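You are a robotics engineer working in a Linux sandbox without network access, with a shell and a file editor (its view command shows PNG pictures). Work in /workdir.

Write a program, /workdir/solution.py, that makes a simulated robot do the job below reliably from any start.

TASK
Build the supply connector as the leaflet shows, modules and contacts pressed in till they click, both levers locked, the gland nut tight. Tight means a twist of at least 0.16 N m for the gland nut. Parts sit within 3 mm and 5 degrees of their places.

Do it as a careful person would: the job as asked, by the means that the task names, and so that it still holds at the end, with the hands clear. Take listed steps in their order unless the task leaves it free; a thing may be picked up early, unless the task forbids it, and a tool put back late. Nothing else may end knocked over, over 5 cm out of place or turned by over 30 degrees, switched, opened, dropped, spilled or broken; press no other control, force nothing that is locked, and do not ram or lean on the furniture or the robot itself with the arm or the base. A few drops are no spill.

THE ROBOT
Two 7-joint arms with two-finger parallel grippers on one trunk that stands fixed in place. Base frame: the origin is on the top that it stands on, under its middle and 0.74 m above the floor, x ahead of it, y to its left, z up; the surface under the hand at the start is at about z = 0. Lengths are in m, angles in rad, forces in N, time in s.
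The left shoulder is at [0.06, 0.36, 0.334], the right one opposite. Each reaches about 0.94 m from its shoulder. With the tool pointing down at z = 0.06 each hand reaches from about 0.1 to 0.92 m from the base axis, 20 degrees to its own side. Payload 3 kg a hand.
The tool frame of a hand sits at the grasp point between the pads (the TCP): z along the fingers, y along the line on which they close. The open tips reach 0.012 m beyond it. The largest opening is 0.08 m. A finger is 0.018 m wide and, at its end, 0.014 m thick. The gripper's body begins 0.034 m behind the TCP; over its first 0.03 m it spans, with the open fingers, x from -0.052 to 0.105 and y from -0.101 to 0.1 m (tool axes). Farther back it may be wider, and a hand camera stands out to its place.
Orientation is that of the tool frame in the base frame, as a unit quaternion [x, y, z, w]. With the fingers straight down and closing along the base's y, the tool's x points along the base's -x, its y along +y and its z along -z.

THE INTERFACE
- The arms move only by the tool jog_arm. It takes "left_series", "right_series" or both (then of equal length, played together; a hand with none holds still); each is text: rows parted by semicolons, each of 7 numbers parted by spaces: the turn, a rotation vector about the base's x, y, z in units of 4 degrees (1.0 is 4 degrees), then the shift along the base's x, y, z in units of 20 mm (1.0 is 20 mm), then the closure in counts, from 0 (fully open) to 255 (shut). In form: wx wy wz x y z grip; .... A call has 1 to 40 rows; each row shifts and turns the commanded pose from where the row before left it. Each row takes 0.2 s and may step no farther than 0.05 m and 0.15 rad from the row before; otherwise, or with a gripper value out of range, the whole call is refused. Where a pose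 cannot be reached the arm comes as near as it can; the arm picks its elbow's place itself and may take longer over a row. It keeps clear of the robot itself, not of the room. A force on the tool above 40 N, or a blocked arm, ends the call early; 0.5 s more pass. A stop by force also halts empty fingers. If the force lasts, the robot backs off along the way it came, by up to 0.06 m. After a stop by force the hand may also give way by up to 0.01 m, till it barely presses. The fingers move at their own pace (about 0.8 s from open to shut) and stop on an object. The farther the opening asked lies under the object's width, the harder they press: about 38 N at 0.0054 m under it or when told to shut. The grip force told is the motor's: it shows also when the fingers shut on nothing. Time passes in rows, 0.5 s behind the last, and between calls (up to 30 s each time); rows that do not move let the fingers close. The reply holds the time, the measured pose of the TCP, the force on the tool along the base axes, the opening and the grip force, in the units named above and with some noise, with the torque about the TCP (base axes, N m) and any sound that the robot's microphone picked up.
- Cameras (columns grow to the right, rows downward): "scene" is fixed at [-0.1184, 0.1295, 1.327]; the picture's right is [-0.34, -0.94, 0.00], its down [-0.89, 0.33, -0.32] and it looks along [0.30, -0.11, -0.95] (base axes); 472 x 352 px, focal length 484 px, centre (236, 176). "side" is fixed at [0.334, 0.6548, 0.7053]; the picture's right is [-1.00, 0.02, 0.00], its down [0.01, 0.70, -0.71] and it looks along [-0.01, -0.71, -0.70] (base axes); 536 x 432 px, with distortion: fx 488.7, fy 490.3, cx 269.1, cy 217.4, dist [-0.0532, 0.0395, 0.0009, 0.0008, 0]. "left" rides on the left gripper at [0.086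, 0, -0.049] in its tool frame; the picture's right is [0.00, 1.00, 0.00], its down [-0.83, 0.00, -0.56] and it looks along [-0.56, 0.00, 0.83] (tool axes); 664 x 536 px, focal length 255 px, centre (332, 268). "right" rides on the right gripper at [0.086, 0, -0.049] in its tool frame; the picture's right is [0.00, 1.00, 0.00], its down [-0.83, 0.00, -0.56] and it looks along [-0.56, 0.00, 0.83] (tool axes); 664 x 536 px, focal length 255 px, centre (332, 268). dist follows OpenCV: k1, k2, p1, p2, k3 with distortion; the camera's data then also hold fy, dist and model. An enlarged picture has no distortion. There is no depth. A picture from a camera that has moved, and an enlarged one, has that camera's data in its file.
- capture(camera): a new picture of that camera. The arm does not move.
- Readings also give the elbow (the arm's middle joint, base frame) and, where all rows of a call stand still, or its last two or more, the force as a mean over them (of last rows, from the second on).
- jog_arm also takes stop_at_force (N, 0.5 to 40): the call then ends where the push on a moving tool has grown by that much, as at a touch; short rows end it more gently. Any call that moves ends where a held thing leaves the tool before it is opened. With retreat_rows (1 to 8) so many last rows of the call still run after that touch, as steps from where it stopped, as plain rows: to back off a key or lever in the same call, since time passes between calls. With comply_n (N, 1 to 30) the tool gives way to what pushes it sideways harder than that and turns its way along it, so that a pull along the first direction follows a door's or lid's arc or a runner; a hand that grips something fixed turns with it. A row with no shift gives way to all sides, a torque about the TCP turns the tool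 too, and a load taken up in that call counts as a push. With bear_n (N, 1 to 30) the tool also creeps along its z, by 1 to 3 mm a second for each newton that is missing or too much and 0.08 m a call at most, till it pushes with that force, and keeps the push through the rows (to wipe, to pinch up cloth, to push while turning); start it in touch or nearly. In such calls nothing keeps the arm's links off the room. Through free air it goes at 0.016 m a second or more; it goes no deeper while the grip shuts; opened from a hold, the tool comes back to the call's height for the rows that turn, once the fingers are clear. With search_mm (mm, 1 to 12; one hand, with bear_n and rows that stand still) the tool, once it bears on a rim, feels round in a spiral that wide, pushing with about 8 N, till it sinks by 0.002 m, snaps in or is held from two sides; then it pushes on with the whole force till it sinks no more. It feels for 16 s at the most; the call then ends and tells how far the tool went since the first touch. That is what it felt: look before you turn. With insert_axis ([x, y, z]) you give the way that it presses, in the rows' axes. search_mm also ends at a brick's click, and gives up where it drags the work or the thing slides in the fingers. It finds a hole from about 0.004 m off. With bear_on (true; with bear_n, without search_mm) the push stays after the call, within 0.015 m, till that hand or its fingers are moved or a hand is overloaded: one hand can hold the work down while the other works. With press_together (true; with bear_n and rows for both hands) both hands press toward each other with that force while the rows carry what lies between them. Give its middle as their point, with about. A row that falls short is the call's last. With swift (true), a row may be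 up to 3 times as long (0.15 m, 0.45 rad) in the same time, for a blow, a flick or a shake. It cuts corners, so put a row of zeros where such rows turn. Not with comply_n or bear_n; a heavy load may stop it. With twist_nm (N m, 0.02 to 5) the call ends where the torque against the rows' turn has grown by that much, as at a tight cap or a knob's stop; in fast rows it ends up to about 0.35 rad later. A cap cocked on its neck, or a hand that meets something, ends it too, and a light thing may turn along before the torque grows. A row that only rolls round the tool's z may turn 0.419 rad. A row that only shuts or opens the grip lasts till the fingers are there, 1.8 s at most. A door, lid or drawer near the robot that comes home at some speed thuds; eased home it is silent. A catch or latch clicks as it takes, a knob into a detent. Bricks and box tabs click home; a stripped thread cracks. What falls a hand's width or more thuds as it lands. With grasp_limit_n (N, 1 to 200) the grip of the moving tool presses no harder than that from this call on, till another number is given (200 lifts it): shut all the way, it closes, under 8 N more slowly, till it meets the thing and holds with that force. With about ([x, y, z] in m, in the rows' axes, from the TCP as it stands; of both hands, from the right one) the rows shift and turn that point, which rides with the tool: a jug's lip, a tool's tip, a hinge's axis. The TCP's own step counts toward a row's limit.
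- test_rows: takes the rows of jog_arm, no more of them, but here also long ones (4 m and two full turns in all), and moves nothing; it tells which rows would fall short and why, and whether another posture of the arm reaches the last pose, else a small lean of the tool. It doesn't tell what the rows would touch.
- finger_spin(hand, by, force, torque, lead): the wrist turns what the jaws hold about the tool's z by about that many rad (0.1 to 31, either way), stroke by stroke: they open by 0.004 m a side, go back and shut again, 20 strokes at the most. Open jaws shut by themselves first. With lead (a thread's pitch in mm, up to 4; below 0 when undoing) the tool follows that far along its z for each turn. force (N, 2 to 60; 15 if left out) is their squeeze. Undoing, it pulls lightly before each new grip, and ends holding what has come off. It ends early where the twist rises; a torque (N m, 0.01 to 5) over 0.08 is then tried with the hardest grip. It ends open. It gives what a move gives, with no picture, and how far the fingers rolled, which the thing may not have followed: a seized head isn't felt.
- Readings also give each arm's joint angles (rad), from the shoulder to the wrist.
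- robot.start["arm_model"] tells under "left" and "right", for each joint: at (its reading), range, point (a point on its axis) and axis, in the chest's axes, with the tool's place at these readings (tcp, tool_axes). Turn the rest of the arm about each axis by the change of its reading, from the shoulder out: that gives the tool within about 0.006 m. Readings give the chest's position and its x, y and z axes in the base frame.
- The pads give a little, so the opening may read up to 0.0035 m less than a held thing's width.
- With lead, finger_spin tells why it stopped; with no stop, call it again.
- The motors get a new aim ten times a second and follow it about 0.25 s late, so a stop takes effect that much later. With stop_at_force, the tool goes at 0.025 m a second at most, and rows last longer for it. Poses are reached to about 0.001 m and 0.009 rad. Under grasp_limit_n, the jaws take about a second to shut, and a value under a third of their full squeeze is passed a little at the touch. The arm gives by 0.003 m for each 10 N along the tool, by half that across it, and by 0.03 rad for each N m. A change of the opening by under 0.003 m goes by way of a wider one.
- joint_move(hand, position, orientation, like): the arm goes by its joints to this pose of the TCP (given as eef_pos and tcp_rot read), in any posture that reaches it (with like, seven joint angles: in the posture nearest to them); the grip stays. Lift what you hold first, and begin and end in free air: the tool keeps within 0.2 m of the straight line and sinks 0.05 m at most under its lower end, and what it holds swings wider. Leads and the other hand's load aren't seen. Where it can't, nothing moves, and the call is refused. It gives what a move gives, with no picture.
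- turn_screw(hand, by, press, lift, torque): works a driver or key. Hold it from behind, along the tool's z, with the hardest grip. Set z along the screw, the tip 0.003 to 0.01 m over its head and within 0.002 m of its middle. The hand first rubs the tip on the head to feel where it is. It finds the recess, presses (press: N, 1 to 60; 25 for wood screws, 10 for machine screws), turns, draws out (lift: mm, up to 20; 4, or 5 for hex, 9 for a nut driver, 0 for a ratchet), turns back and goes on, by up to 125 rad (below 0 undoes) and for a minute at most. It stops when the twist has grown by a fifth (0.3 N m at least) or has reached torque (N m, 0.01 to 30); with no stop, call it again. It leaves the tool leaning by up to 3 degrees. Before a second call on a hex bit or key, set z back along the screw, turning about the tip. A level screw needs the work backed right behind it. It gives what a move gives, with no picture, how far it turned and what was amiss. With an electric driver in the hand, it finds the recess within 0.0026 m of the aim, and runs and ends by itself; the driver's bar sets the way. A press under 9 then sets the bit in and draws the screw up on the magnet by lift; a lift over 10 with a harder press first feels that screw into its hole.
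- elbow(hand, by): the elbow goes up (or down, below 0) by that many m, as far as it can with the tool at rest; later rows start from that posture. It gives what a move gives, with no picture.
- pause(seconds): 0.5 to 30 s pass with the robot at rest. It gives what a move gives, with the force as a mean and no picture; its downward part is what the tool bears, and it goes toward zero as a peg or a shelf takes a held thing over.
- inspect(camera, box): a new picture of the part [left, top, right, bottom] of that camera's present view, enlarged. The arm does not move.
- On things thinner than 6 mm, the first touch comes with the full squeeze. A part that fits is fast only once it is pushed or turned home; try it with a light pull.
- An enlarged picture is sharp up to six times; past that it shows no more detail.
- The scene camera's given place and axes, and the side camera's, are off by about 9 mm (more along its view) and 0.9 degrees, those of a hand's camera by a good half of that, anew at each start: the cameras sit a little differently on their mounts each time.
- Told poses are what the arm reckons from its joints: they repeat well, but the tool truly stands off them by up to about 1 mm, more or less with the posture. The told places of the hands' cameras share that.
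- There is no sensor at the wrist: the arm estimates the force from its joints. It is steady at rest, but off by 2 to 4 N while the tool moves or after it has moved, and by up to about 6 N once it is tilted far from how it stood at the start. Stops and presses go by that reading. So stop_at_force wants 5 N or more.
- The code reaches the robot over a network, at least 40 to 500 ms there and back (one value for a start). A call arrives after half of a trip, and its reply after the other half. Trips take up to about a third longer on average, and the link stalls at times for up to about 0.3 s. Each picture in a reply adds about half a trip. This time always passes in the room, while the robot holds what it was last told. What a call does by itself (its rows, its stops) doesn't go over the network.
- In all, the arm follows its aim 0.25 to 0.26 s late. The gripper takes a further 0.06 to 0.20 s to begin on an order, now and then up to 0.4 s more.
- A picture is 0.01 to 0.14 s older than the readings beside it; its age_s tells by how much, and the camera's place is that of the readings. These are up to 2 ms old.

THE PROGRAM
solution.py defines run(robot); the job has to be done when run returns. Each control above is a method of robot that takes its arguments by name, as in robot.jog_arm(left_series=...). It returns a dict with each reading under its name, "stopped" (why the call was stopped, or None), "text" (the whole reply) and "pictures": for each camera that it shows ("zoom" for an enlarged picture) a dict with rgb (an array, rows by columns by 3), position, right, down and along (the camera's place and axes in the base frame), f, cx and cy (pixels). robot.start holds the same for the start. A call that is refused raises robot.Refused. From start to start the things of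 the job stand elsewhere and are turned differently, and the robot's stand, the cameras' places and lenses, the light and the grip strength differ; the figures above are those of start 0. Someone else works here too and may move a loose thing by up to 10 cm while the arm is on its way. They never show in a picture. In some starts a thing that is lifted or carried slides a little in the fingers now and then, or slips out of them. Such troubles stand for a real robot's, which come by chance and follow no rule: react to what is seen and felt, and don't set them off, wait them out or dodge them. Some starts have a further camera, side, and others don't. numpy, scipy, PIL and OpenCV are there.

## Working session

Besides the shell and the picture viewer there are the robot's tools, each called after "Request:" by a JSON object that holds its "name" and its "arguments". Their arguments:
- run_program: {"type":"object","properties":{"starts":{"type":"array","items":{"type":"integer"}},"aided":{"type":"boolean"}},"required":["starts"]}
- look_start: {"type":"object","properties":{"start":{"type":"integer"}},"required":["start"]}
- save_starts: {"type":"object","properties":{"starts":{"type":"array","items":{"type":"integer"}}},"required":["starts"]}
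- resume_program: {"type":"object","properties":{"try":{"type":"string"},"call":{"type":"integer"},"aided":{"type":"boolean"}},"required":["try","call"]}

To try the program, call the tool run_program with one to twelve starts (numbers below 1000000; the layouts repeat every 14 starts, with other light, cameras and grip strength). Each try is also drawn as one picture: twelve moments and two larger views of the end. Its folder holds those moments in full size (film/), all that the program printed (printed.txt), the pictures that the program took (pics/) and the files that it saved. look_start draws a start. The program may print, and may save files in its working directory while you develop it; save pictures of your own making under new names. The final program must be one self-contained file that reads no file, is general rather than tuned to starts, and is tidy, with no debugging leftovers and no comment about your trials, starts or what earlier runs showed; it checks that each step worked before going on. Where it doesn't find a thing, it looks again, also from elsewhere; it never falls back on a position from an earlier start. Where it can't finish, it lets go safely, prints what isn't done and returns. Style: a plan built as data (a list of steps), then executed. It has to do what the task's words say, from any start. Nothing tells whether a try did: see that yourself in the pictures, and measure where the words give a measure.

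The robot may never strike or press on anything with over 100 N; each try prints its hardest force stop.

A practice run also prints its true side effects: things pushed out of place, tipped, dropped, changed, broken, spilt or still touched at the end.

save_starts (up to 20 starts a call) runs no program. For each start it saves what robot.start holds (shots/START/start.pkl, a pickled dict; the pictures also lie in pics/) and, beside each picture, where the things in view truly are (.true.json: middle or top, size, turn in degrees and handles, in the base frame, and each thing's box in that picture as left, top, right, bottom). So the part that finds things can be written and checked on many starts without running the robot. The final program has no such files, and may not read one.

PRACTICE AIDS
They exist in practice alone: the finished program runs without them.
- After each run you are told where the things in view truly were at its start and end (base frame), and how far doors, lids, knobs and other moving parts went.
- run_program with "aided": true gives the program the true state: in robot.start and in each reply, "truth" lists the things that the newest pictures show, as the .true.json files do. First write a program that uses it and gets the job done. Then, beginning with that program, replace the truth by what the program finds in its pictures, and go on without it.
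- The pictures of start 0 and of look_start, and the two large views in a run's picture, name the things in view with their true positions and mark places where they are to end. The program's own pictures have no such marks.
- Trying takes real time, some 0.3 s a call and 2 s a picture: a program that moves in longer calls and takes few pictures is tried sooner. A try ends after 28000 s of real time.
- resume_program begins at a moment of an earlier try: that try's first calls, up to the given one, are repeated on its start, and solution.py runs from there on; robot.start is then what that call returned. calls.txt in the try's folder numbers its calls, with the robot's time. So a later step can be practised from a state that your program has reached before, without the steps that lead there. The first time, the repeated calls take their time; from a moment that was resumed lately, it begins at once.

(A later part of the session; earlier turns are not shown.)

View /workdir/w/v.png

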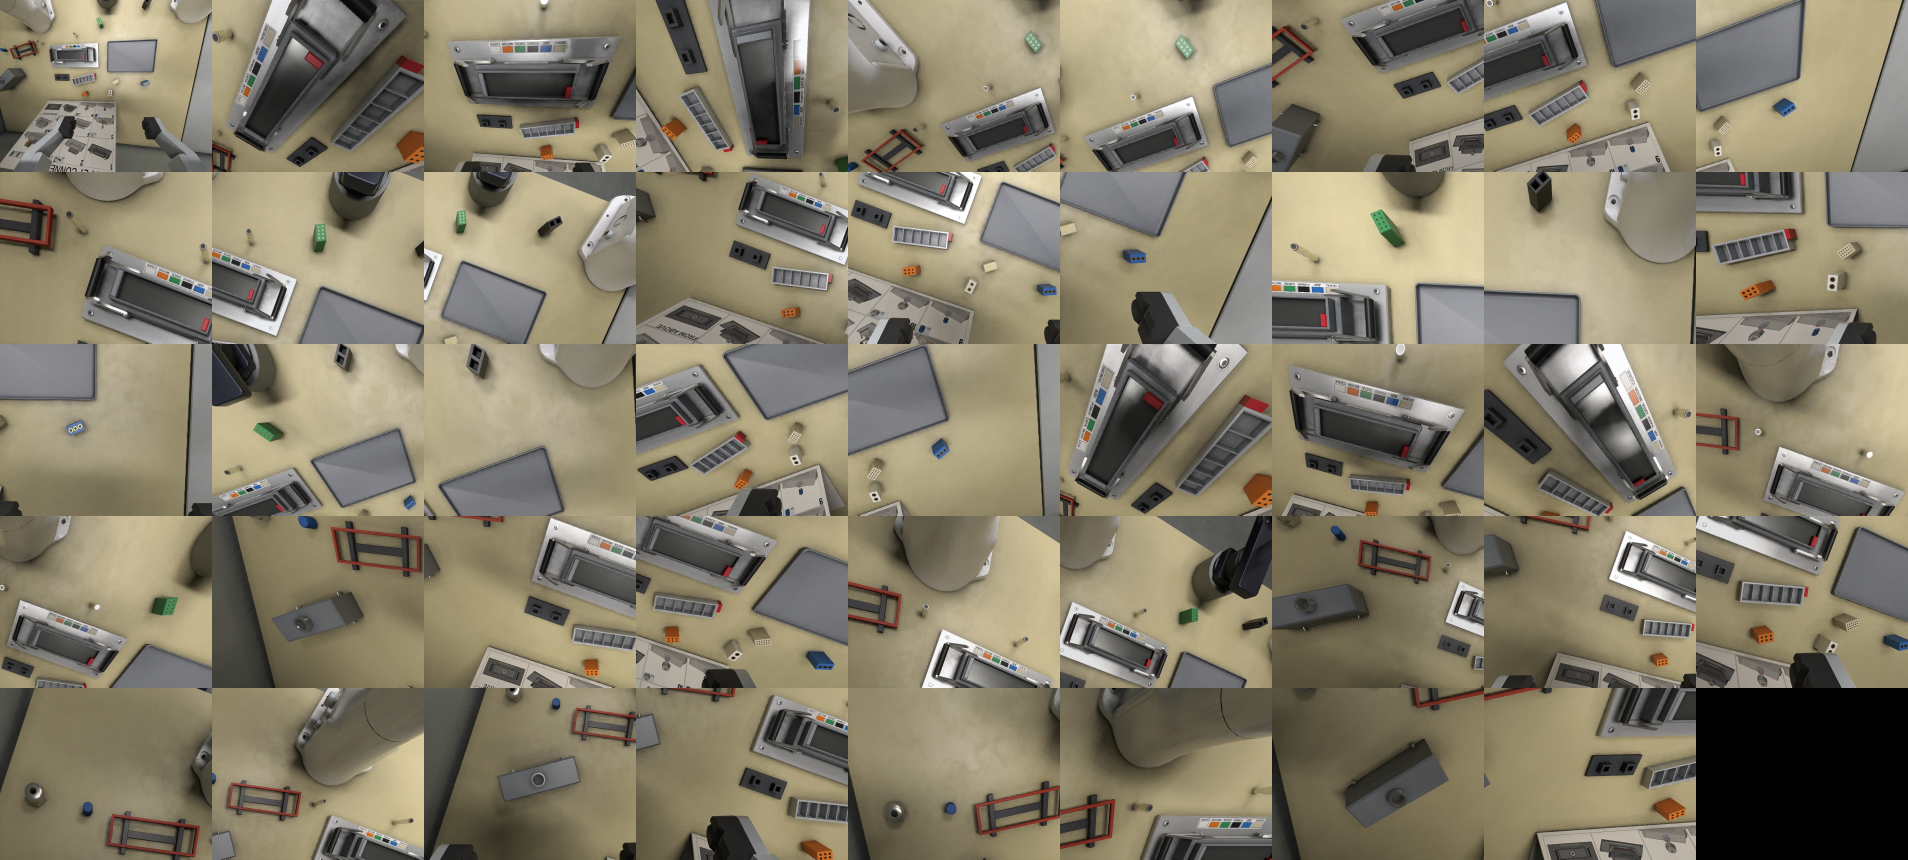

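Request:
{"name": "run_program", "arguments": {"starts": [28,30,31,32,33,34,35,36,37,38,39,41], "aided": true}}

```text
start 28: the program ran to its end; ended at 53 s after 68 calls; force stops 0; side effects: none; picture: runs/017_start28/film.png
truly, at the start (base frame, m): module frame middle [0.367, 0.086, 0.009], turned -79.0 degrees; red gasket middle [0.216, -0.255, 0.013], turned -95.0 degrees; connector hood middle [0.449, -0.334, 0.04], turned -97.0 degrees; blue gland plug middle [0.35, -0.139, 0.012], turned -155.0 degrees; beige signal module middle [0.371, 0.259, 0.018], turned 15.0 degrees; blue air module middle [0.131, -0.084, 0.018], turned -38.0 degrees; black power module middle [0.263, 0.19, 0.018], turned 6.0 degrees; green data module middle [0.234, 0.285, 0.022], turned 26.0 degrees; orange motor module middle [0.039, 0.22, 0.018], turned -63.0 degrees; white coax module middle [0.446, 0.172, 0.018], turned -126.0 degrees; power contact middle [0.323, -0.054, 0.017], turned 4.0 degrees; power contact middle [0.062, -0.139, 0.017], turned 33.0 degrees; gland nut middle [0.349, -0.339, 0.013], turned -115.0 degrees; connector leaflet middle [0.624, 0.056, 0.133], turned -77.0 degrees; contact rack middle [0.37, -0.065, 0.009], turned -90.0 degrees; right locking lever middle [0.255, -0.083, 0.027], turned to 48.0 degrees (shut 0.0, open 48.0)
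truly, at the end (base frame, m): module frame middle [0.367, 0.086, 0.009], turned -79.0 degrees; red gasket middle [0.216, -0.255, 0.013], turned -95.0 degrees; connector hood middle [0.449, -0.334, 0.04], turned -97.0 degrees; blue gland plug middle [0.35, -0.139, 0.012], turned -155.0 degrees; beige signal module middle [0.371, 0.259, 0.018], turned 15.0 degrees; blue air module middle [0.131, -0.084, 0.018], turned -38.0 degrees; black power module middle [0.263, 0.19, 0.018], turned 6.0 degrees; green data module middle [0.234, 0.285, 0.022], turned 26.0 degrees; orange motor module middle [0.039, 0.22, 0.018], turned -63.0 degrees; white coax module middle [0.446, 0.172, 0.018], turned -126.0 degrees; power contact middle [0.323, -0.054, 0.017], turned 4.0 degrees; power contact middle [0.062, -0.139, 0.017], turned 33.0 degrees; gland nut middle [0.349, -0.339, 0.013], turned -115.0 degrees; gasket rest middle [0.216, -0.255, 0.005], turned -95.0 degrees
truly, parts that move: right locking lever turns from 0 (shut) to 48 (open) degrees: 48 at the start, 48 to 48 on the way, 48 at the end; left locking lever turns from 0 (shut) to 48 (open) degrees: 48 at the start, 48 to 48 on the way, 48 at the end

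start 30: the program ran to its end; ended at 60 s after 68 calls; force stops 0; side effects: none; picture: runs/017_start30/film.png
truly, at the start (base frame, m): module frame middle [0.368, 0.004, 0.009], turned 89.0 degrees; red gasket middle [0.277, -0.366, 0.013], turned -96.0 degrees; connector hood middle [0.426, -0.464, 0.04], turned 149.0 degrees; blue gland plug middle [0.151, -0.23, 0.012], turned 119.0 degrees; beige signal module middle [0.07, -0.058, 0.018], turned 19.0 degrees; blue air module middle [0.042, 0.129, 0.018], turned 60.0 degrees; black power module middle [0.248, 0.132, 0.022], turned -81.0 degrees; green data module middle [0.334, 0.137, 0.022], turned -60.0 degrees; orange motor module middle [0.304, 0.342, 0.018], turned -171.0 degrees; white coax module middle [0.151, 0.234, 0.018], turned 136.0 degrees; power contact middle [0.433, 0.159, 0.017], turned 3.0 degrees; power contact middle [0.44, -0.106, 0.017], turned 41.0 degrees; gland nut middle [0.253, -0.55, 0.013], turned -74.0 degrees; connector leaflet middle [0.61, -0.064, 0.133], turned -98.0 degrees; gasket rest middle [0.277, -0.366, 0.005], turned -96.0 degrees; contact rack middle [0.37, -0.165, 0.009], turned -90.0 degrees
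truly, at the end (base frame, m): module frame middle [0.368, 0.004, 0.009], turned 89.0 degrees; red gasket middle [0.277, -0.366, 0.013], turned -96.0 degrees; connector hood middle [0.426, -0.464, 0.04], turned 149.0 degrees; blue gland plug middle [0.151, -0.23, 0.012], turned 119.0 degrees; beige signal module middle [0.07, -0.058, 0.018], turned 19.0 degrees; blue air module middle [0.042, 0.129, 0.018], turned 60.0 degrees; black power module middle [0.248, 0.132, 0.022], turned -81.0 degrees; green data module middle [0.334, 0.137, 0.022], turned -60.0 degrees; orange motor module middle [0.304, 0.342, 0.018], turned -171.0 degrees; white coax module middle [0.151, 0.234, 0.018], turned 136.0 degrees; power contact middle [0.433, 0.159, 0.017], turned 3.0 degrees; power contact middle [0.44, -0.106, 0.017], turned 41.0 degrees; gland nut middle [0.253, -0.55, 0.013], turned -74.0 degrees; gasket rest middle [0.277, -0.366, 0.005], turned -96.0 degrees
truly, parts that move: right locking lever turns from 0 (shut) to 48 (open) degrees: 48 at the start, 48 to 48 on the way, 48 at the end; left locking lever turns from 0 (shut) to 48 (open) degrees: 48 at the start, 48 to 48 on the way, 48 at the end

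start 31: the program ran to its end; ended at 78 s after 78 calls; force stops 0; side effects: none; picture: runs/017_start31/film.png
truly, at the start (base frame, m): module frame middle [0.355, 0.114, 0.009], turned -87.0 degrees; red gasket middle [0.205, -0.441, 0.013], turned -74.0 degrees; connector hood middle [0.379, -0.441, 0.04], turned 121.0 degrees; blue gland plug middle [0.22, -0.604, 0.012], turned 122.0 degrees; beige signal module middle [0.127, -0.017, 0.018], turned -157.0 degrees; blue air module middle [0.35, -0.16, 0.018], turned -71.0 degrees; black power module middle [0.354, -0.002, 0.018], turned 23.0 degrees; green data module middle [0.411, 0.283, 0.018], turned 63.0 degrees; orange motor module middle [0.125, -0.151, 0.018], turned 141.0 degrees; white coax module middle [0.366, -0.094, 0.018], turned -156.0 degrees; power contact middle [0.418, -0.295, 0.017], turned 128.0 degrees; power contact middle [0.333, -0.628, 0.017], turned -8.0 degrees; gland nut middle [0.277, -0.718, 0.013], turned -120.0 degrees; connector leaflet middle [0.594, -0.268, 0.133], turned -96.0 degrees; gasket rest middle [0.205, -0.441, 0.005], turned -74.0 degrees; right locking lever middle [0.255, -0.283, 0.027], turned to 48.0 degrees (shut 0.0, open 48.0)
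truly, at the end (base frame, m): module frame middle [0.355, 0.114, 0.009], turned -87.0 degrees; red gasket middle [0.205, -0.441, 0.013], turned -74.0 degrees; connector hood middle [0.379, -0.441, 0.04], turned 121.0 degrees; blue gland plug middle [0.22, -0.604, 0.012], turned 122.0 degrees; beige signal module middle [0.127, -0.017, 0.018], turned -157.0 degrees; blue air module middle [0.35, -0.16, 0.018], turned -71.0 degrees; black power module middle [0.354, -0.002, 0.018], turned 23.0 degrees; green data module middle [0.411, 0.283, 0.018], turned 63.0 degrees; orange motor module middle [0.125, -0.151, 0.018], turned 141.0 degrees; white coax module middle [0.366, -0.094, 0.018], turned -156.0 degrees; power contact middle [0.418, -0.295, 0.017], turned 128.0 degrees; power contact middle [0.333, -0.628, 0.017], turned -8.0 degrees; gland nut middle [0.277, -0.718, 0.013], turned -120.0 degrees; gasket rest middle [0.205, -0.441, 0.005], turned -74.0 degrees
truly, parts that move: right locking lever turns from 0 (shut) to 48 (open) degrees: 48 at the start, 48 to 48 on the way, 48 at the end; left locking lever turns from 0 (shut) to 48 (open) degrees: 48 at the start, 48 to 48 on the way, 48 at the end

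start 32: the program ran to its end; ended at 89 s after 76 calls; force stops 0; side effects: none; picture: runs/017_start32/film.png
truly, at the start (base frame, m): module frame middle [0.369, -0.101, 0.009], turned -91.0 degrees; red gasket middle [0.172, -0.479, 0.013], turned -68.0 degrees; connector hood middle [0.334, -0.439, 0.04], turned -90.0 degrees; beige signal module middle [0.434, -0.099, 0.018], turned 38.0 degrees; blue air module middle [0.125, 0.072, 0.018], turned -143.0 degrees; black power module middle [0.246, 0.065, 0.022], turned -122.0 degrees; green data module middle [0.141, 0.277, 0.018], turned -26.0 degrees; orange motor module middle [0.061, -0.087, 0.018], turned -17.0 degrees; white coax module middle [0.374, 0.039, 0.018], turned 42.0 degrees; power contact middle [0.424, -0.285, 0.017], turned -178.0 degrees; power contact middle [0.142, -0.195, 0.017], turned 102.0 degrees; gland nut middle [0.342, -0.605, 0.013], turned 174.0 degrees; connector leaflet middle [0.599, -0.138, 0.133], turned -97.0 degrees; left locking lever middle [0.255, -0.077, 0.027], turned to 48.0 degrees (shut 0.0, open 48.0); contact rack middle [0.37, -0.265, 0.009], turned -90.0 degrees; module tray middle [0.265, 0.115, 0.006], turned -90.0 degrees
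truly, at the end (base frame, m): module frame middle [0.369, -0.101, 0.009], turned -91.0 degrees; red gasket middle [0.172, -0.479, 0.013], turned -68.0 degrees; connector hood middle [0.334, -0.439, 0.04], turned -90.0 degrees; blue gland plug middle [0.458, -0.492, 0.012], turned -54.0 degrees; beige signal module middle [0.434, -0.099, 0.018], turned 38.0 degrees; blue air module middle [0.125, 0.072, 0.018], turned -143.0 degrees; black power module middle [0.246, 0.065, 0.022], turned -122.0 degrees; green data module middle [0.141, 0.277, 0.018], turned -26.0 degrees; orange motor module middle [0.061, -0.087, 0.018], turned -17.0 degrees; white coax module middle [0.374, 0.039, 0.018], turned 42.0 degrees; power contact middle [0.424, -0.285, 0.017], turned -178.0 degrees; power contact middle [0.142, -0.195, 0.017], turned 102.0 degrees; gland nut middle [0.342, -0.605, 0.013], turned 174.0 degrees; gasket rest middle [0.172, -0.479, 0.005], turned -68.0 degrees
truly, parts that move: left locking lever turns from 0 (shut) to 48 (open) degrees: 48 at the start, 48 to 48 on the way, 48 at the end; right locking lever turns from 0 (shut) to 48 (open) degrees: 48 at the start, 48 to 48 on the way, 48 at the end

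start 33: the program ran to its end; ended at 96 s after 78 calls; force stops 0; side effects: none; picture: runs/017_start33/film.png
truly, at the start (base frame, m): module frame middle [0.37, -0.092, 0.009], turned 108.0 degrees; red gasket middle [0.206, -0.45, 0.013], turned -102.0 degrees; connector hood middle [0.382, -0.453, 0.04], turned 84.0 degrees; beige signal module middle [0.339, 0.197, 0.022], turned 107.0 degrees; blue air module middle [0.147, -0.113, 0.018], turned 175.0 degrees; black power module middle [0.23, 0.249, 0.018], turned -48.0 degrees; green data module middle [0.098, -0.078, 0.018], turned 96.0 degrees; orange motor module middle [0.294, 0.295, 0.018], turned 158.0 degrees; white coax module middle [0.425, 0.019, 0.018], turned 101.0 degrees; power contact middle [0.414, -0.233, 0.017], turned 179.0 degrees; gland nut middle [0.419, -0.576, 0.013], turned 5.0 degrees; connector leaflet middle [0.594, -0.093, 0.133], turned -95.0 degrees; gasket rest middle [0.206, -0.45, 0.005], turned -102.0 degrees; right locking lever middle [0.255, -0.283, 0.027], turned to 48.0 degrees (shut 0.0, open 48.0); contact rack middle [0.37, -0.265, 0.009], turned -90.0 degrees; module tray middle [0.309, 0.122, 0.006], turned -90.0 degrees
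truly, at the end (base frame, m): module frame middle [0.37, -0.092, 0.009], turned 108.0 degrees; red gasket middle [0.206, -0.45, 0.013], turned -102.0 degrees; connector hood middle [0.382, -0.453, 0.04], turned 84.0 degrees; blue gland plug middle [0.127, -0.634, 0.012], turned 98.0 degrees; beige signal module middle [0.339, 0.197, 0.022], turned 107.0 degrees; blue air module middle [0.147, -0.113, 0.018], turned 175.0 degrees; black power module middle [0.23, 0.249, 0.018], turned -48.0 degrees; green data module middle [0.098, -0.078, 0.018], turned 96.0 degrees; orange motor module middle [0.294, 0.295, 0.018], turned 158.0 degrees; white coax module middle [0.425, 0.019, 0.018], turned 101.0 degrees; power contact middle [0.414, -0.233, 0.017], turned 179.0 degrees; gland nut middle [0.419, -0.576, 0.013], turned 5.0 degrees; gasket rest middle [0.206, -0.45, 0.005], turned -102.0 degrees
truly, parts that move: right locking lever turns from 0 (shut) to 48 (open) degrees: 48 at the start, 48 to 48 on the way, 48 at the end; left locking lever turns from 0 (shut) to 48 (open) degrees: 48 at the start, 48 to 48 on the way, 48 at the end

start 34: the program ran to its end; ended at 100 s after 77 calls; force stops 0; side effects: none; picture: runs/017_start34/film.png
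truly, at the start (base frame, m): module frame middle [0.417, -0.077, 0.009], turned -122.0 degrees; red gasket middle [0.161, -0.481, 0.013], turned -98.0 degrees; connector hood middle [0.246, -0.683, 0.04], turned 27.0 degrees; blue gland plug middle [0.471, -0.393, 0.012], turned -49.0 degrees; beige signal module middle [0.375, 0.076, 0.009], turned 25.0 degrees; blue air module middle [0.07, -0.049, 0.018], turned 12.0 degrees; black power module middle [0.435, 0.23, 0.018], turned 0.0 degrees; green data module middle [0.303, 0.222, 0.022], turned -4.0 degrees; orange motor module middle [0.056, 0.097, 0.018], turned -48.0 degrees; white coax module middle [0.374, 0.021, 0.018], turned 72.0 degrees; power contact middle [0.459, 0.047, 0.017], turned -148.0 degrees; power contact middle [0.15, -0.226, 0.017], turned 168.0 degrees; gland nut middle [0.375, -0.527, 0.013], turned 95.0 degrees; connector leaflet middle [0.604, -0.099, 0.133], turned -93.0 degrees; contact rack middle [0.37, -0.265, 0.009], turned -90.0 degrees; right locking lever middle [0.255, -0.283, 0.027], turned to 48.0 degrees (shut 0.0, open 48.0)
truly, at the end (base frame, m): module frame middle [0.417, -0.077, 0.009], turned -122.0 degrees; red gasket middle [0.161, -0.481, 0.013], turned -98.0 degrees; connector hood middle [0.246, -0.683, 0.04], turned 27.0 degrees; blue gland plug middle [0.471, -0.393, 0.012], turned -49.0 degrees; beige signal module middle [0.375, 0.076, 0.009], turned 25.0 degrees; blue air module middle [0.07, -0.049, 0.018], turned 12.0 degrees; black power module middle [0.435, 0.23, 0.018], turned 0.0 degrees; green data module middle [0.303, 0.222, 0.022], turned -4.0 degrees; orange motor module middle [0.056, 0.097, 0.018], turned -48.0 degrees; white coax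 module middle [0.374, 0.021, 0.018], turned 72.0 degrees; power contact middle [0.459, 0.047, 0.017], turned -148.0 degrees; power contact middle [0.15, -0.226, 0.017], turned 168.0 degrees; gland nut middle [0.375, -0.527, 0.013], turned 95.0 degrees; gasket rest middle [0.161, -0.481, 0.005], turned -98.0 degrees
truly, parts that move: right locking lever turns from 0 (shut) to 48 (open) degrees: 48 at the start, 48 to 48 on the way, 48 at the end; left locking lever turns from 0 (shut) to 48 (open) degrees: 48 at the start, 48 to 48 on the way, 48 at the end

start 35: the program ran to its end; ended at 56 s after 68 calls; force stops 0; side effects: none; picture: runs/017_start35/film.png
truly, at the start (base frame, m): module frame middle [0.426, 0.161, 0.009], turned -90.0 degrees; red gasket middle [0.327, -0.34, 0.013], turned -110.0 degrees; connector hood middle [0.178, -0.601, 0.04], turned 168.0 degrees; blue gland plug middle [0.433, -0.2, 0.012], turned -34.0 degrees; beige signal module middle [0.093, 0.097, 0.018], turned 146.0 degrees; blue air module middle [0.371, 0.186, 0.018], turned -14.0 degrees; black power module middle [0.486, 0.333, 0.018], turned -141.0 degrees; green data module middle [0.358, 0.361, 0.018], turned 74.0 degrees; orange motor module middle [0.132, 0.043, 0.018], turned -86.0 degrees; white coax module middle [0.132, -0.004, 0.018], turned -54.0 degrees; power contact middle [0.377, 0.048, 0.017], turned 150.0 degrees; power contact middle [0.312, -0.197, 0.015], turned -84.0 degrees; gland nut middle [0.01, -0.219, 0.013], turned -63.0 degrees; connector leaflet middle [0.6, 0.015, 0.133], turned -99.0 degrees; contact rack middle [0.37, -0.165, 0.009], turned -90.0 degrees; module tray middle [0.265, 0.215, 0.006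], turned -90.0 degrees
truly, at the end (base frame, m): module frame middle [0.426, 0.161, 0.009], turned -90.0 degrees; red gasket middle [0.327, -0.34, 0.013], turned -110.0 degrees; connector hood middle [0.178, -0.601, 0.04], turned 168.0 degrees; blue gland plug middle [0.433, -0.2, 0.012], turned -34.0 degrees; beige signal module middle [0.093, 0.097, 0.018], turned 146.0 degrees; blue air module middle [0.371, 0.186, 0.018], turned -14.0 degrees; black power module middle [0.486, 0.333, 0.018], turned -141.0 degrees; green data module middle [0.358, 0.361, 0.018], turned 74.0 degrees; orange motor module middle [0.132, 0.043, 0.018], turned -86.0 degrees; white coax module middle [0.132, -0.004, 0.018], turned -54.0 degrees; power contact middle [0.377, 0.048, 0.017], turned 150.0 degrees; power contact middle [0.312, -0.197, 0.015], turned -84.0 degrees; gland nut middle [0.01, -0.219, 0.013], turned -63.0 degrees; gasket rest middle [0.327, -0.34, 0.005], turned -110.0 degrees
truly, parts that move: left locking lever turns from 0 (shut) to 48 (open) degrees: 48 at the start, 48 to 48 on the way, 48 at the end; right locking lever turns from 0 (shut) to 48 (open) degrees: 48 at the start, 48 to 48 on the way, 48 at the end

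start 36: the program ran to its end; ended at 60 s after 70 calls; force stops 0; side effects: none; picture: runs/017_start36/film.png
truly, at the start (base frame, m): module frame middle [0.381, 0.08, 0.009], turned -89.0 degrees; red gasket middle [0.269, -0.274, 0.013], turned -85.0 degrees; connector hood middle [0.268, -0.537, 0.04], turned 175.0 degrees; blue gland plug middle [0.363, -0.306, 0.012], turned 22.0 degrees; beige signal module middle [0.241, 0.173, 0.022], turned 41.0 degrees; blue air module middle [0.171, 0.034, 0.018], turned 119.0 degrees; black power module middle [0.369, 0.26, 0.018], turned -86.0 degrees; green data module middle [0.196, 0.239, 0.022], turned 107.0 degrees; orange motor module middle [0.12, 0.061, 0.018], turned 83.0 degrees; white coax module middle [0.466, 0.335, 0.018], turned -60.0 degrees; power contact middle [0.03, -0.162, 0.017], turned 75.0 degrees; power contact middle [0.367, -0.211, 0.017], turned 159.0 degrees; gland nut middle [0.344, -0.386, 0.013], turned -81.0 degrees; connector leaflet middle [0.611, -0.131, 0.133], turned -107.0 degrees
truly, at the end (base frame, m): module frame middle [0.381, 0.08, 0.009], turned -89.0 degrees; red gasket middle [0.269, -0.274, 0.013], turned -85.0 degrees; connector hood middle [0.268, -0.537, 0.04], turned 175.0 degrees; blue gland plug middle [0.363, -0.306, 0.012], turned 22.0 degrees; beige signal module middle [0.241, 0.173, 0.022], turned 41.0 degrees; blue air module middle [0.171, 0.034, 0.018], turned 119.0 degrees; black power module middle [0.369, 0.26, 0.018], turned -86.0 degrees; green data module middle [0.196, 0.239, 0.022], turned 107.0 degrees; orange motor module middle [0.12, 0.061, 0.018], turned 83.0 degrees; white coax module middle [0.466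, 0.335, 0.018], turned -60.0 degrees; power contact middle [0.03, -0.162, 0.017], turned 75.0 degrees; power contact middle [0.367, -0.211, 0.017], turned 159.0 degrees; gland nut middle [0.344, -0.386, 0.013], turned -81.0 degrees; gasket rest middle [0.269, -0.274, 0.005], turned -85.0 degrees
truly, parts that move: left locking lever turns from 0 (shut) to 48 (open) degrees: 48 at the start, 48 to 48 on the way, 48 at the end; right locking lever turns from 0 (shut) to 48 (open) degrees: 48 at the start, 48 to 48 on the way, 48 at the end

start 37: the program ran to its end; ended at 57 s after 70 calls; force stops 0; side effects: none; picture: runs/017_start37/film.png
truly, at the start (base frame, m): module frame middle [0.396, 0.035, 0.009], turned 80.0 degrees; red gasket middle [0.25, -0.308, 0.013], turned -94.0 degrees; connector hood middle [0.356, -0.267, 0.04], turned 93.0 degrees; blue gland plug middle [0.449, -0.421, 0.012], turned 75.0 degrees; beige signal module middle [0.279, 0.123, 0.018], turned -151.0 degrees; blue air module middle [0.13, -0.029, 0.018], turned -6.0 degrees; black power module middle [0.042, 0.188, 0.018], turned -102.0 degrees; green data module middle [0.397, 0.216, 0.018], turned -20.0 degrees; orange motor module middle [0.086, -0.047, 0.018], turned 125.0 degrees; white coax module middle [0.375, 0.275, 0.018], turned -175.0 degrees; power contact middle [0.148, -0.18, 0.017], turned -6.0 degrees; power contact middle [0.165, -0.319, 0.005], turned -89.0 degrees; gland nut middle [0.451, -0.316, 0.013], turned -169.0 degrees; connector leaflet middle [0.56, 0.039, 0.133], turned -95.0 degrees; gasket rest middle [0.25, -0.308, 0.005], turned -94.0 degrees; contact rack middle [0.37, -0.115, 0.009], turned -90.0 degrees
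truly, at the end (base frame, m): module frame middle [0.396, 0.035, 0.009], turned 80.0 degrees; red gasket middle [0.25, -0.308, 0.013], turned -94.0 degrees; connector hood middle [0.356, -0.267, 0.04], turned 93.0 degrees; blue gland plug middle [0.449, -0.421, 0.012], turned 75.0 degrees; beige signal module middle [0.279, 0.123, 0.018], turned -151.0 degrees; blue air module middle [0.13, -0.029, 0.018], turned -6.0 degrees; black power module middle [0.042, 0.188, 0.018], turned -102.0 degrees; green data module middle [0.397, 0.216, 0.018], turned -20.0 degrees; orange motor module middle [0.086, -0.047, 0.018], turned 125.0 degrees; white coax module middle [0.375, 0.275, 0.018], turned -175.0 degrees; power contact middle [0.148, -0.18, 0.017], turned -6.0 degrees; power contact middle [0.165, -0.319, 0.005], turned -89.0 degrees; gland nut middle [0.451, -0.316, 0.013], turned -169.0 degrees; gasket rest middle [0.25, -0.308, 0.005], turned -94.0 degrees
truly, parts that move: left locking lever turns from 0 (shut) to 48 (open) degrees: 48 at the start, 48 to 48 on the way, 48 at the end; right locking lever turns from 0 (shut) to 48 (open) degrees: 48 at the start, 48 to 48 on the way, 48 at the end

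start 38: the program ran to its end; ended at 65 s after 68 calls; force stops 0; side effects: none; picture: runs/017_start38/film.png
truly, at the start (base frame, m): module frame middle [0.36, 0.066, 0.009], turned -91.0 degrees; red gasket middle [0.221, -0.24, 0.013], turned -103.0 degrees; connector hood middle [0.481, -0.399, 0.04], turned -140.0 degrees; blue gland plug middle [0.394, -0.281, 0.012], turned 179.0 degrees; beige signal module middle [0.286, 0.458, 0.022], turned 123.0 degrees; blue air module middle [0.041, 0.199, 0.009], turned -175.0 degrees; black power module middle [0.103, 0.146, 0.018], turned -145.0 degrees; green data module middle [0.249, 0.289, 0.022], turned 100.0 degrees; orange motor module middle [0.404, 0.2, 0.018], turned -87.0 degrees; white coax module middle [0.433, 0.283, 0.018], turned 109.0 degrees; power contact middle [0.426, 0.097, 0.017], turned -109.0 degrees; power contact middle [0.333, -0.244, 0.017], turned -103.0 degrees; gland nut middle [0.076, -0.235, 0.013], turned 81.0 degrees; connector leaflet middle [0.601, 0.001, 0.133], turned -92.0 degrees; module tray middle [0.284, 0.362, 0.006], turned -92.0 degrees; contact rack middle [0.37, -0.065, 0.009], turned -90.0 degrees
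truly, at the end (base frame, m): module frame middle [0.36, 0.066, 0.009], turned -91.0 degrees; red gasket middle [0.221, -0.24, 0.013], turned -103.0 degrees; connector hood middle [0.481, -0.399, 0.04], turned -140.0 degrees; blue gland plug middle [0.394, -0.281, 0.012], turned 179.0 degrees; beige signal module middle [0.286, 0.458, 0.022], turned 123.0 degrees; blue air module middle [0.041, 0.199, 0.009], turned -175.0 degrees; black power module middle [0.103, 0.146, 0.018], turned -145.0 degrees; green data module middle [0.249, 0.289, 0.022], turned 100.0 degrees; orange motor module middle [0.404, 0.2, 0.018], turned -87.0 degrees; white coax module middle [0.433, 0.283, 0.018], turned 109.0 degrees; power contact middle [0.426, 0.097, 0.017], turned -109.0 degrees; power contact middle [0.333, -0.244, 0.017], turned -103.0 degrees; gland nut middle [0.076, -0.235, 0.013], turned 81.0 degrees; gasket rest middle [0.221, -0.24, 0.005], turned -103.0 degrees
truly, parts that move: left locking lever turns from 0 (shut) to 48 (open) degrees: 48 at the start, 48 to 48 on the way, 48 at the end; right locking lever turns from 0 (shut) to 48 (open) degrees: 48 at the start, 48 to 48 on the way, 48 at the end

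start 39: the program ran to its end; ended at 52 s after 70 calls; force stops 0; side effects: none; picture: runs/017_start39/film.png
truly, at the start (base frame, m): module frame middle [0.136, -0.045, 0.009], turned 103.0 degrees; red gasket middle [0.221, -0.352, 0.013], turned -86.0 degrees; connector hood middle [0.409, -0.365, 0.04], turned -170.0 degrees; blue gland plug middle [0.303, -0.498, 0.012], turned -19.0 degrees; beige signal module middle [0.384, 0.171, 0.018], turned -48.0 degrees; blue air module middle [0.087, 0.149, 0.018], turned -37.0 degrees; black power module middle [0.147, 0.195, 0.018], turned 0.0 degrees; green data module middle [0.421, 0.297, 0.018], turned 6.0 degrees; orange motor module middle [0.438, -0.052, 0.018], turned 127.0 degrees; white coax module middle [0.211, 0.162, 0.022], turned -144.0 degrees; power contact middle [0.338, 0.051, 0.017], turned 164.0 degrees; power contact middle [0.42, -0.159, 0.017], turned -18.0 degrees; gland nut middle [0.431, -0.552, 0.013], turned -94.0 degrees; connector leaflet middle [0.589, -0.061, 0.133], turned -91.0 degrees; contact rack middle [0.37, -0.165, 0.009], turned -90.0 degrees; gasket rest middle [0.221, -0.352, 0.005], turned -86.0 degrees
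truly, at the end (base frame, m): module frame middle [0.136, -0.045, 0.009], turned 103.0 degrees; red gasket middle [0.221, -0.352, 0.013], turned -86.0 degrees; connector hood middle [0.409, -0.365, 0.04], turned -170.0 degrees; blue gland plug middle [0.303, -0.498, 0.012], turned -19.0 degrees; beige signal module middle [0.384, 0.171, 0.018], turned -48.0 degrees; blue air module middle [0.087, 0.149, 0.018], turned -37.0 degrees; black power module middle [0.147, 0.195, 0.018], turned 0.0 degrees; green data module middle [0.421, 0.297, 0.018], turned 6.0 degrees; orange motor module middle [0.438, -0.052, 0.018], turned 127.0 degrees; white coax module middle [0.211, 0.162, 0.022], turned -144.0 degrees; power contact middle [0.338, 0.051, 0.017], turned 164.0 degrees; power contact middle [0.42, -0.159, 0.017], turned -18.0 degrees; gland nut middle [0.431, -0.552, 0.013], turned -94.0 degrees; gasket rest middle [0.221, -0.352, 0.005], turned -86.0 degrees
truly, parts that move: left locking lever turns from 0 (shut) to 48 (open) degrees: 48 at the start, 48 to 48 on the way, 48 at the end; right locking lever turns from 0 (shut) to 48 (open) degrees: 48 at the start, 48 to 48 on the way, 48 at the end

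start 41: the program ran to its end; ended at 54 s after 70 calls; force stops 0; side effects: none; picture: runs/017_start41/film.png
truly, at the start (base frame, m): module frame middle [0.068, 0.154, 0.009], turned 47.0 degrees; red gasket middle [0.192, -0.285, 0.013], turned -67.0 degrees; connector hood middle [0.197, -0.497, 0.04], turned 163.0 degrees; blue gland plug middle [0.342, -0.303, 0.012], turned 66.0 degrees; beige signal module middle [0.113, 0.027, 0.018], turned -178.0 degrees; blue air module middle [0.387, 0.022, 0.018], turned 70.0 degrees; black power module middle [0.24, 0.456, 0.018], turned -177.0 degrees; green data module middle [0.346, 0.387, 0.018], turned -131.0 degrees; orange motor module middle [0.373, 0.112, 0.018], turned 173.0 degrees; white coax module middle [0.457, 0.096, 0.018], turned -56.0 degrees; power contact middle [0.374, -0.15, 0.023], turned -57.0 degrees; power contact middle [0.285, 0.107, 0.016], turned 138.0 degrees; gland nut middle [0.055, -0.122, 0.013], turned 11.0 degrees; connector leaflet middle [0.614, -0.106, 0.133], turned -92.0 degrees; module tray middle [0.265, 0.265, 0.006], turned -90.0 degrees; left locking lever middle [0.255, 0.073, 0.027], turned to 48.0 degrees (shut 0.0, open 48.0)
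truly, at the end (base frame, m): module frame middle [0.068, 0.154, 0.009], turned 47.0 degrees; red gasket middle [0.192, -0.285, 0.013], turned -67.0 degrees; connector hood middle [0.197, -0.497, 0.04], turned 163.0 degrees; blue gland plug middle [0.342, -0.303, 0.012], turned 66.0 degrees; beige signal module middle [0.113, 0.027, 0.018], turned -178.0 degrees; blue air module middle [0.387, 0.022, 0.018], turned 70.0 degrees; black power module middle [0.24, 0.456, 0.018], turned -177.0 degrees; green data module middle [0.346, 0.387, 0.018], turned -131.0 degrees; orange motor module middle [0.373, 0.112, 0.018], turned 173.0 degrees; white coax module middle [0.457, 0.096, 0.018], turned -56.0 degrees; power contact middle [0.374, -0.15, 0.023], turned -57.0 degrees; power contact middle [0.285, 0.107, 0.016], turned 138.0 degrees; gland nut middle [0.055, -0.122, 0.013], turned 11.0 degrees; gasket rest middle [0.192, -0.285, 0.005], turned -67.0 degrees
truly, parts that move: left locking lever turns from 0 (shut) to 48 (open) degrees: 48 at the start, 48 to 48 on the way, 48 at the end; right locking lever turns from 0 (shut) to 48 (open) degrees: 48 at the start, 48 to 48 on the way, 48 at the end
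```

```bash
cd /workdir; grep -c -e TROUB -e EXC -e Error runs/017*/calls.log | tr '\n' ' '
```

```text
runs/017_start28/calls.log:0 runs/017_start30/calls.log:0 runs/017_start31/calls.log:0 runs/017_start32/calls.log:0 runs/017_start33/calls.log:0 runs/017_start34/calls.log:0 runs/017_start35/calls.log:0 runs/017_start36/calls.log:0 runs/017_start37/calls.log:0 runs/017_start38/calls.log:0 runs/017_start39/calls.log:0 runs/017_start41/calls.log:0 
```

```bash
cd /workdir && ls -la . w src && wc -l src/*.py
```

```text
.:
total 92
drwxr-xr-x  8 agent agent  4096 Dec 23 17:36 .
drwxr-xr-x 22 root  root   4096 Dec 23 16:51 ..
drwxr-xr-x  2 agent agent  4096 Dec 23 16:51 pics
drwxr-xr-x 24 agent agent  4096 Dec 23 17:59 runs
drwxr-xr-x 36 agent agent  4096 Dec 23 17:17 shots
-rw-r--r--  1 agent agent 57081 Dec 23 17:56 solution.py
drwxr-xr-x  2 agent agent  4096 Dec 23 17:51 src
drwxr-xr-x  3 agent agent  4096 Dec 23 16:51 start0
drwxr-xr-x  2 agent agent  4096 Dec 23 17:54 w

src:
total 64
drwxr-xr-x 2 agent agent  4096 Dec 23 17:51 .
drwxr-xr-x 8 agent agent  4096 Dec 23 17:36 ..
-rw-r--r-- 1 agent agent  5907 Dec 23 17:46 a_head.py
-rw-r--r-- 1 agent agent  6658 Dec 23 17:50 b_kin.py
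-rw-r--r-- 1 agent agent  6517 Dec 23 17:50 c_parts.py
-rw-r--r-- 1 agent agent  8956 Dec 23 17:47 d_sight.py
-rw-r--r-- 1 agent agent  5906 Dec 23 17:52 e_paths.py
-rw-r--r-- 1 agent agent 10344 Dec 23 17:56 f_cell.py

w:
total 18112
drwxr-xr-x 2 agent agent    4096 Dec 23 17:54 .
drwxr-xr-x 8 agent agent    4096 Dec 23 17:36 ..
-rw-r--r-- 1 agent agent    2534 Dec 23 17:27 ba.py
-rwxr-xr-x 1 agent agent     334 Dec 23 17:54 build.sh
-rw-r--r-- 1 agent agent    2212 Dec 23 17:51 dbg.py
-rw-r--r-- 1 agent agent    2238 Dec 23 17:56 dev.py
-rw-r--r-- 1 agent agent    2087 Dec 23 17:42 e1.py
-rw-r--r-- 1 agent agent   10244 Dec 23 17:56 e2.py
-rw-r--r-- 1 agent agent     309 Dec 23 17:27 he0.pkl
-rw-r--r-- 1 agent agent    1156 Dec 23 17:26 k0.py
-rw-r--r-- 1 agent agent   44288 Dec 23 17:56 lib.py
-rw-r--r-- 1 agent agent    2751 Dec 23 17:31 lib0.py
-rw-r--r-- 1 agent agent 3422582 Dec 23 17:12 m0.png
-rw-r--r-- 1 agent agent 1588177 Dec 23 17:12 m12.png
-rw-r--r-- 1 agent agent 3430872 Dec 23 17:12 m4.png
-rw-r--r-- 1 agent agent 3403386 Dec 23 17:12 m8.png
-rw-r--r-- 1 agent agent    2032 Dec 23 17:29 meas.py
-rw-r--r-- 1 agent agent    2089 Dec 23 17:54 mock.py
-rw-r--r-- 1 agent agent     703 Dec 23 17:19 mont.py
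-rw-r--r-- 1 agent agent    2442 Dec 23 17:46 pfit.py
-rw-r--r-- 1 agent agent 4224281 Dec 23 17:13 st.png
-rw-r--r-- 1 agent agent     604 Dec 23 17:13 stitch.py
-rw-r--r-- 1 agent agent     885 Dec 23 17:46 t1.py
-rw-r--r-- 1 agent agent    1852 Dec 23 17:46 t2.py
-rw-r--r-- 1 agent agent    1153 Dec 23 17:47 t3.py
-rw-r--r-- 1 agent agent     311 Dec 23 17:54 tail.py
-rw-r--r-- 1 agent agent    1681 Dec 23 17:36 truth.py
-rw-r--r-- 1 agent agent 2328757 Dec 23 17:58 v.png
  148 src/a_head.py
  135 src/b_kin.py
  128 src/c_parts.py
  172 src/d_sight.py
  123 src/e_paths.py
  230 src/f_cell.py
  936 total
```

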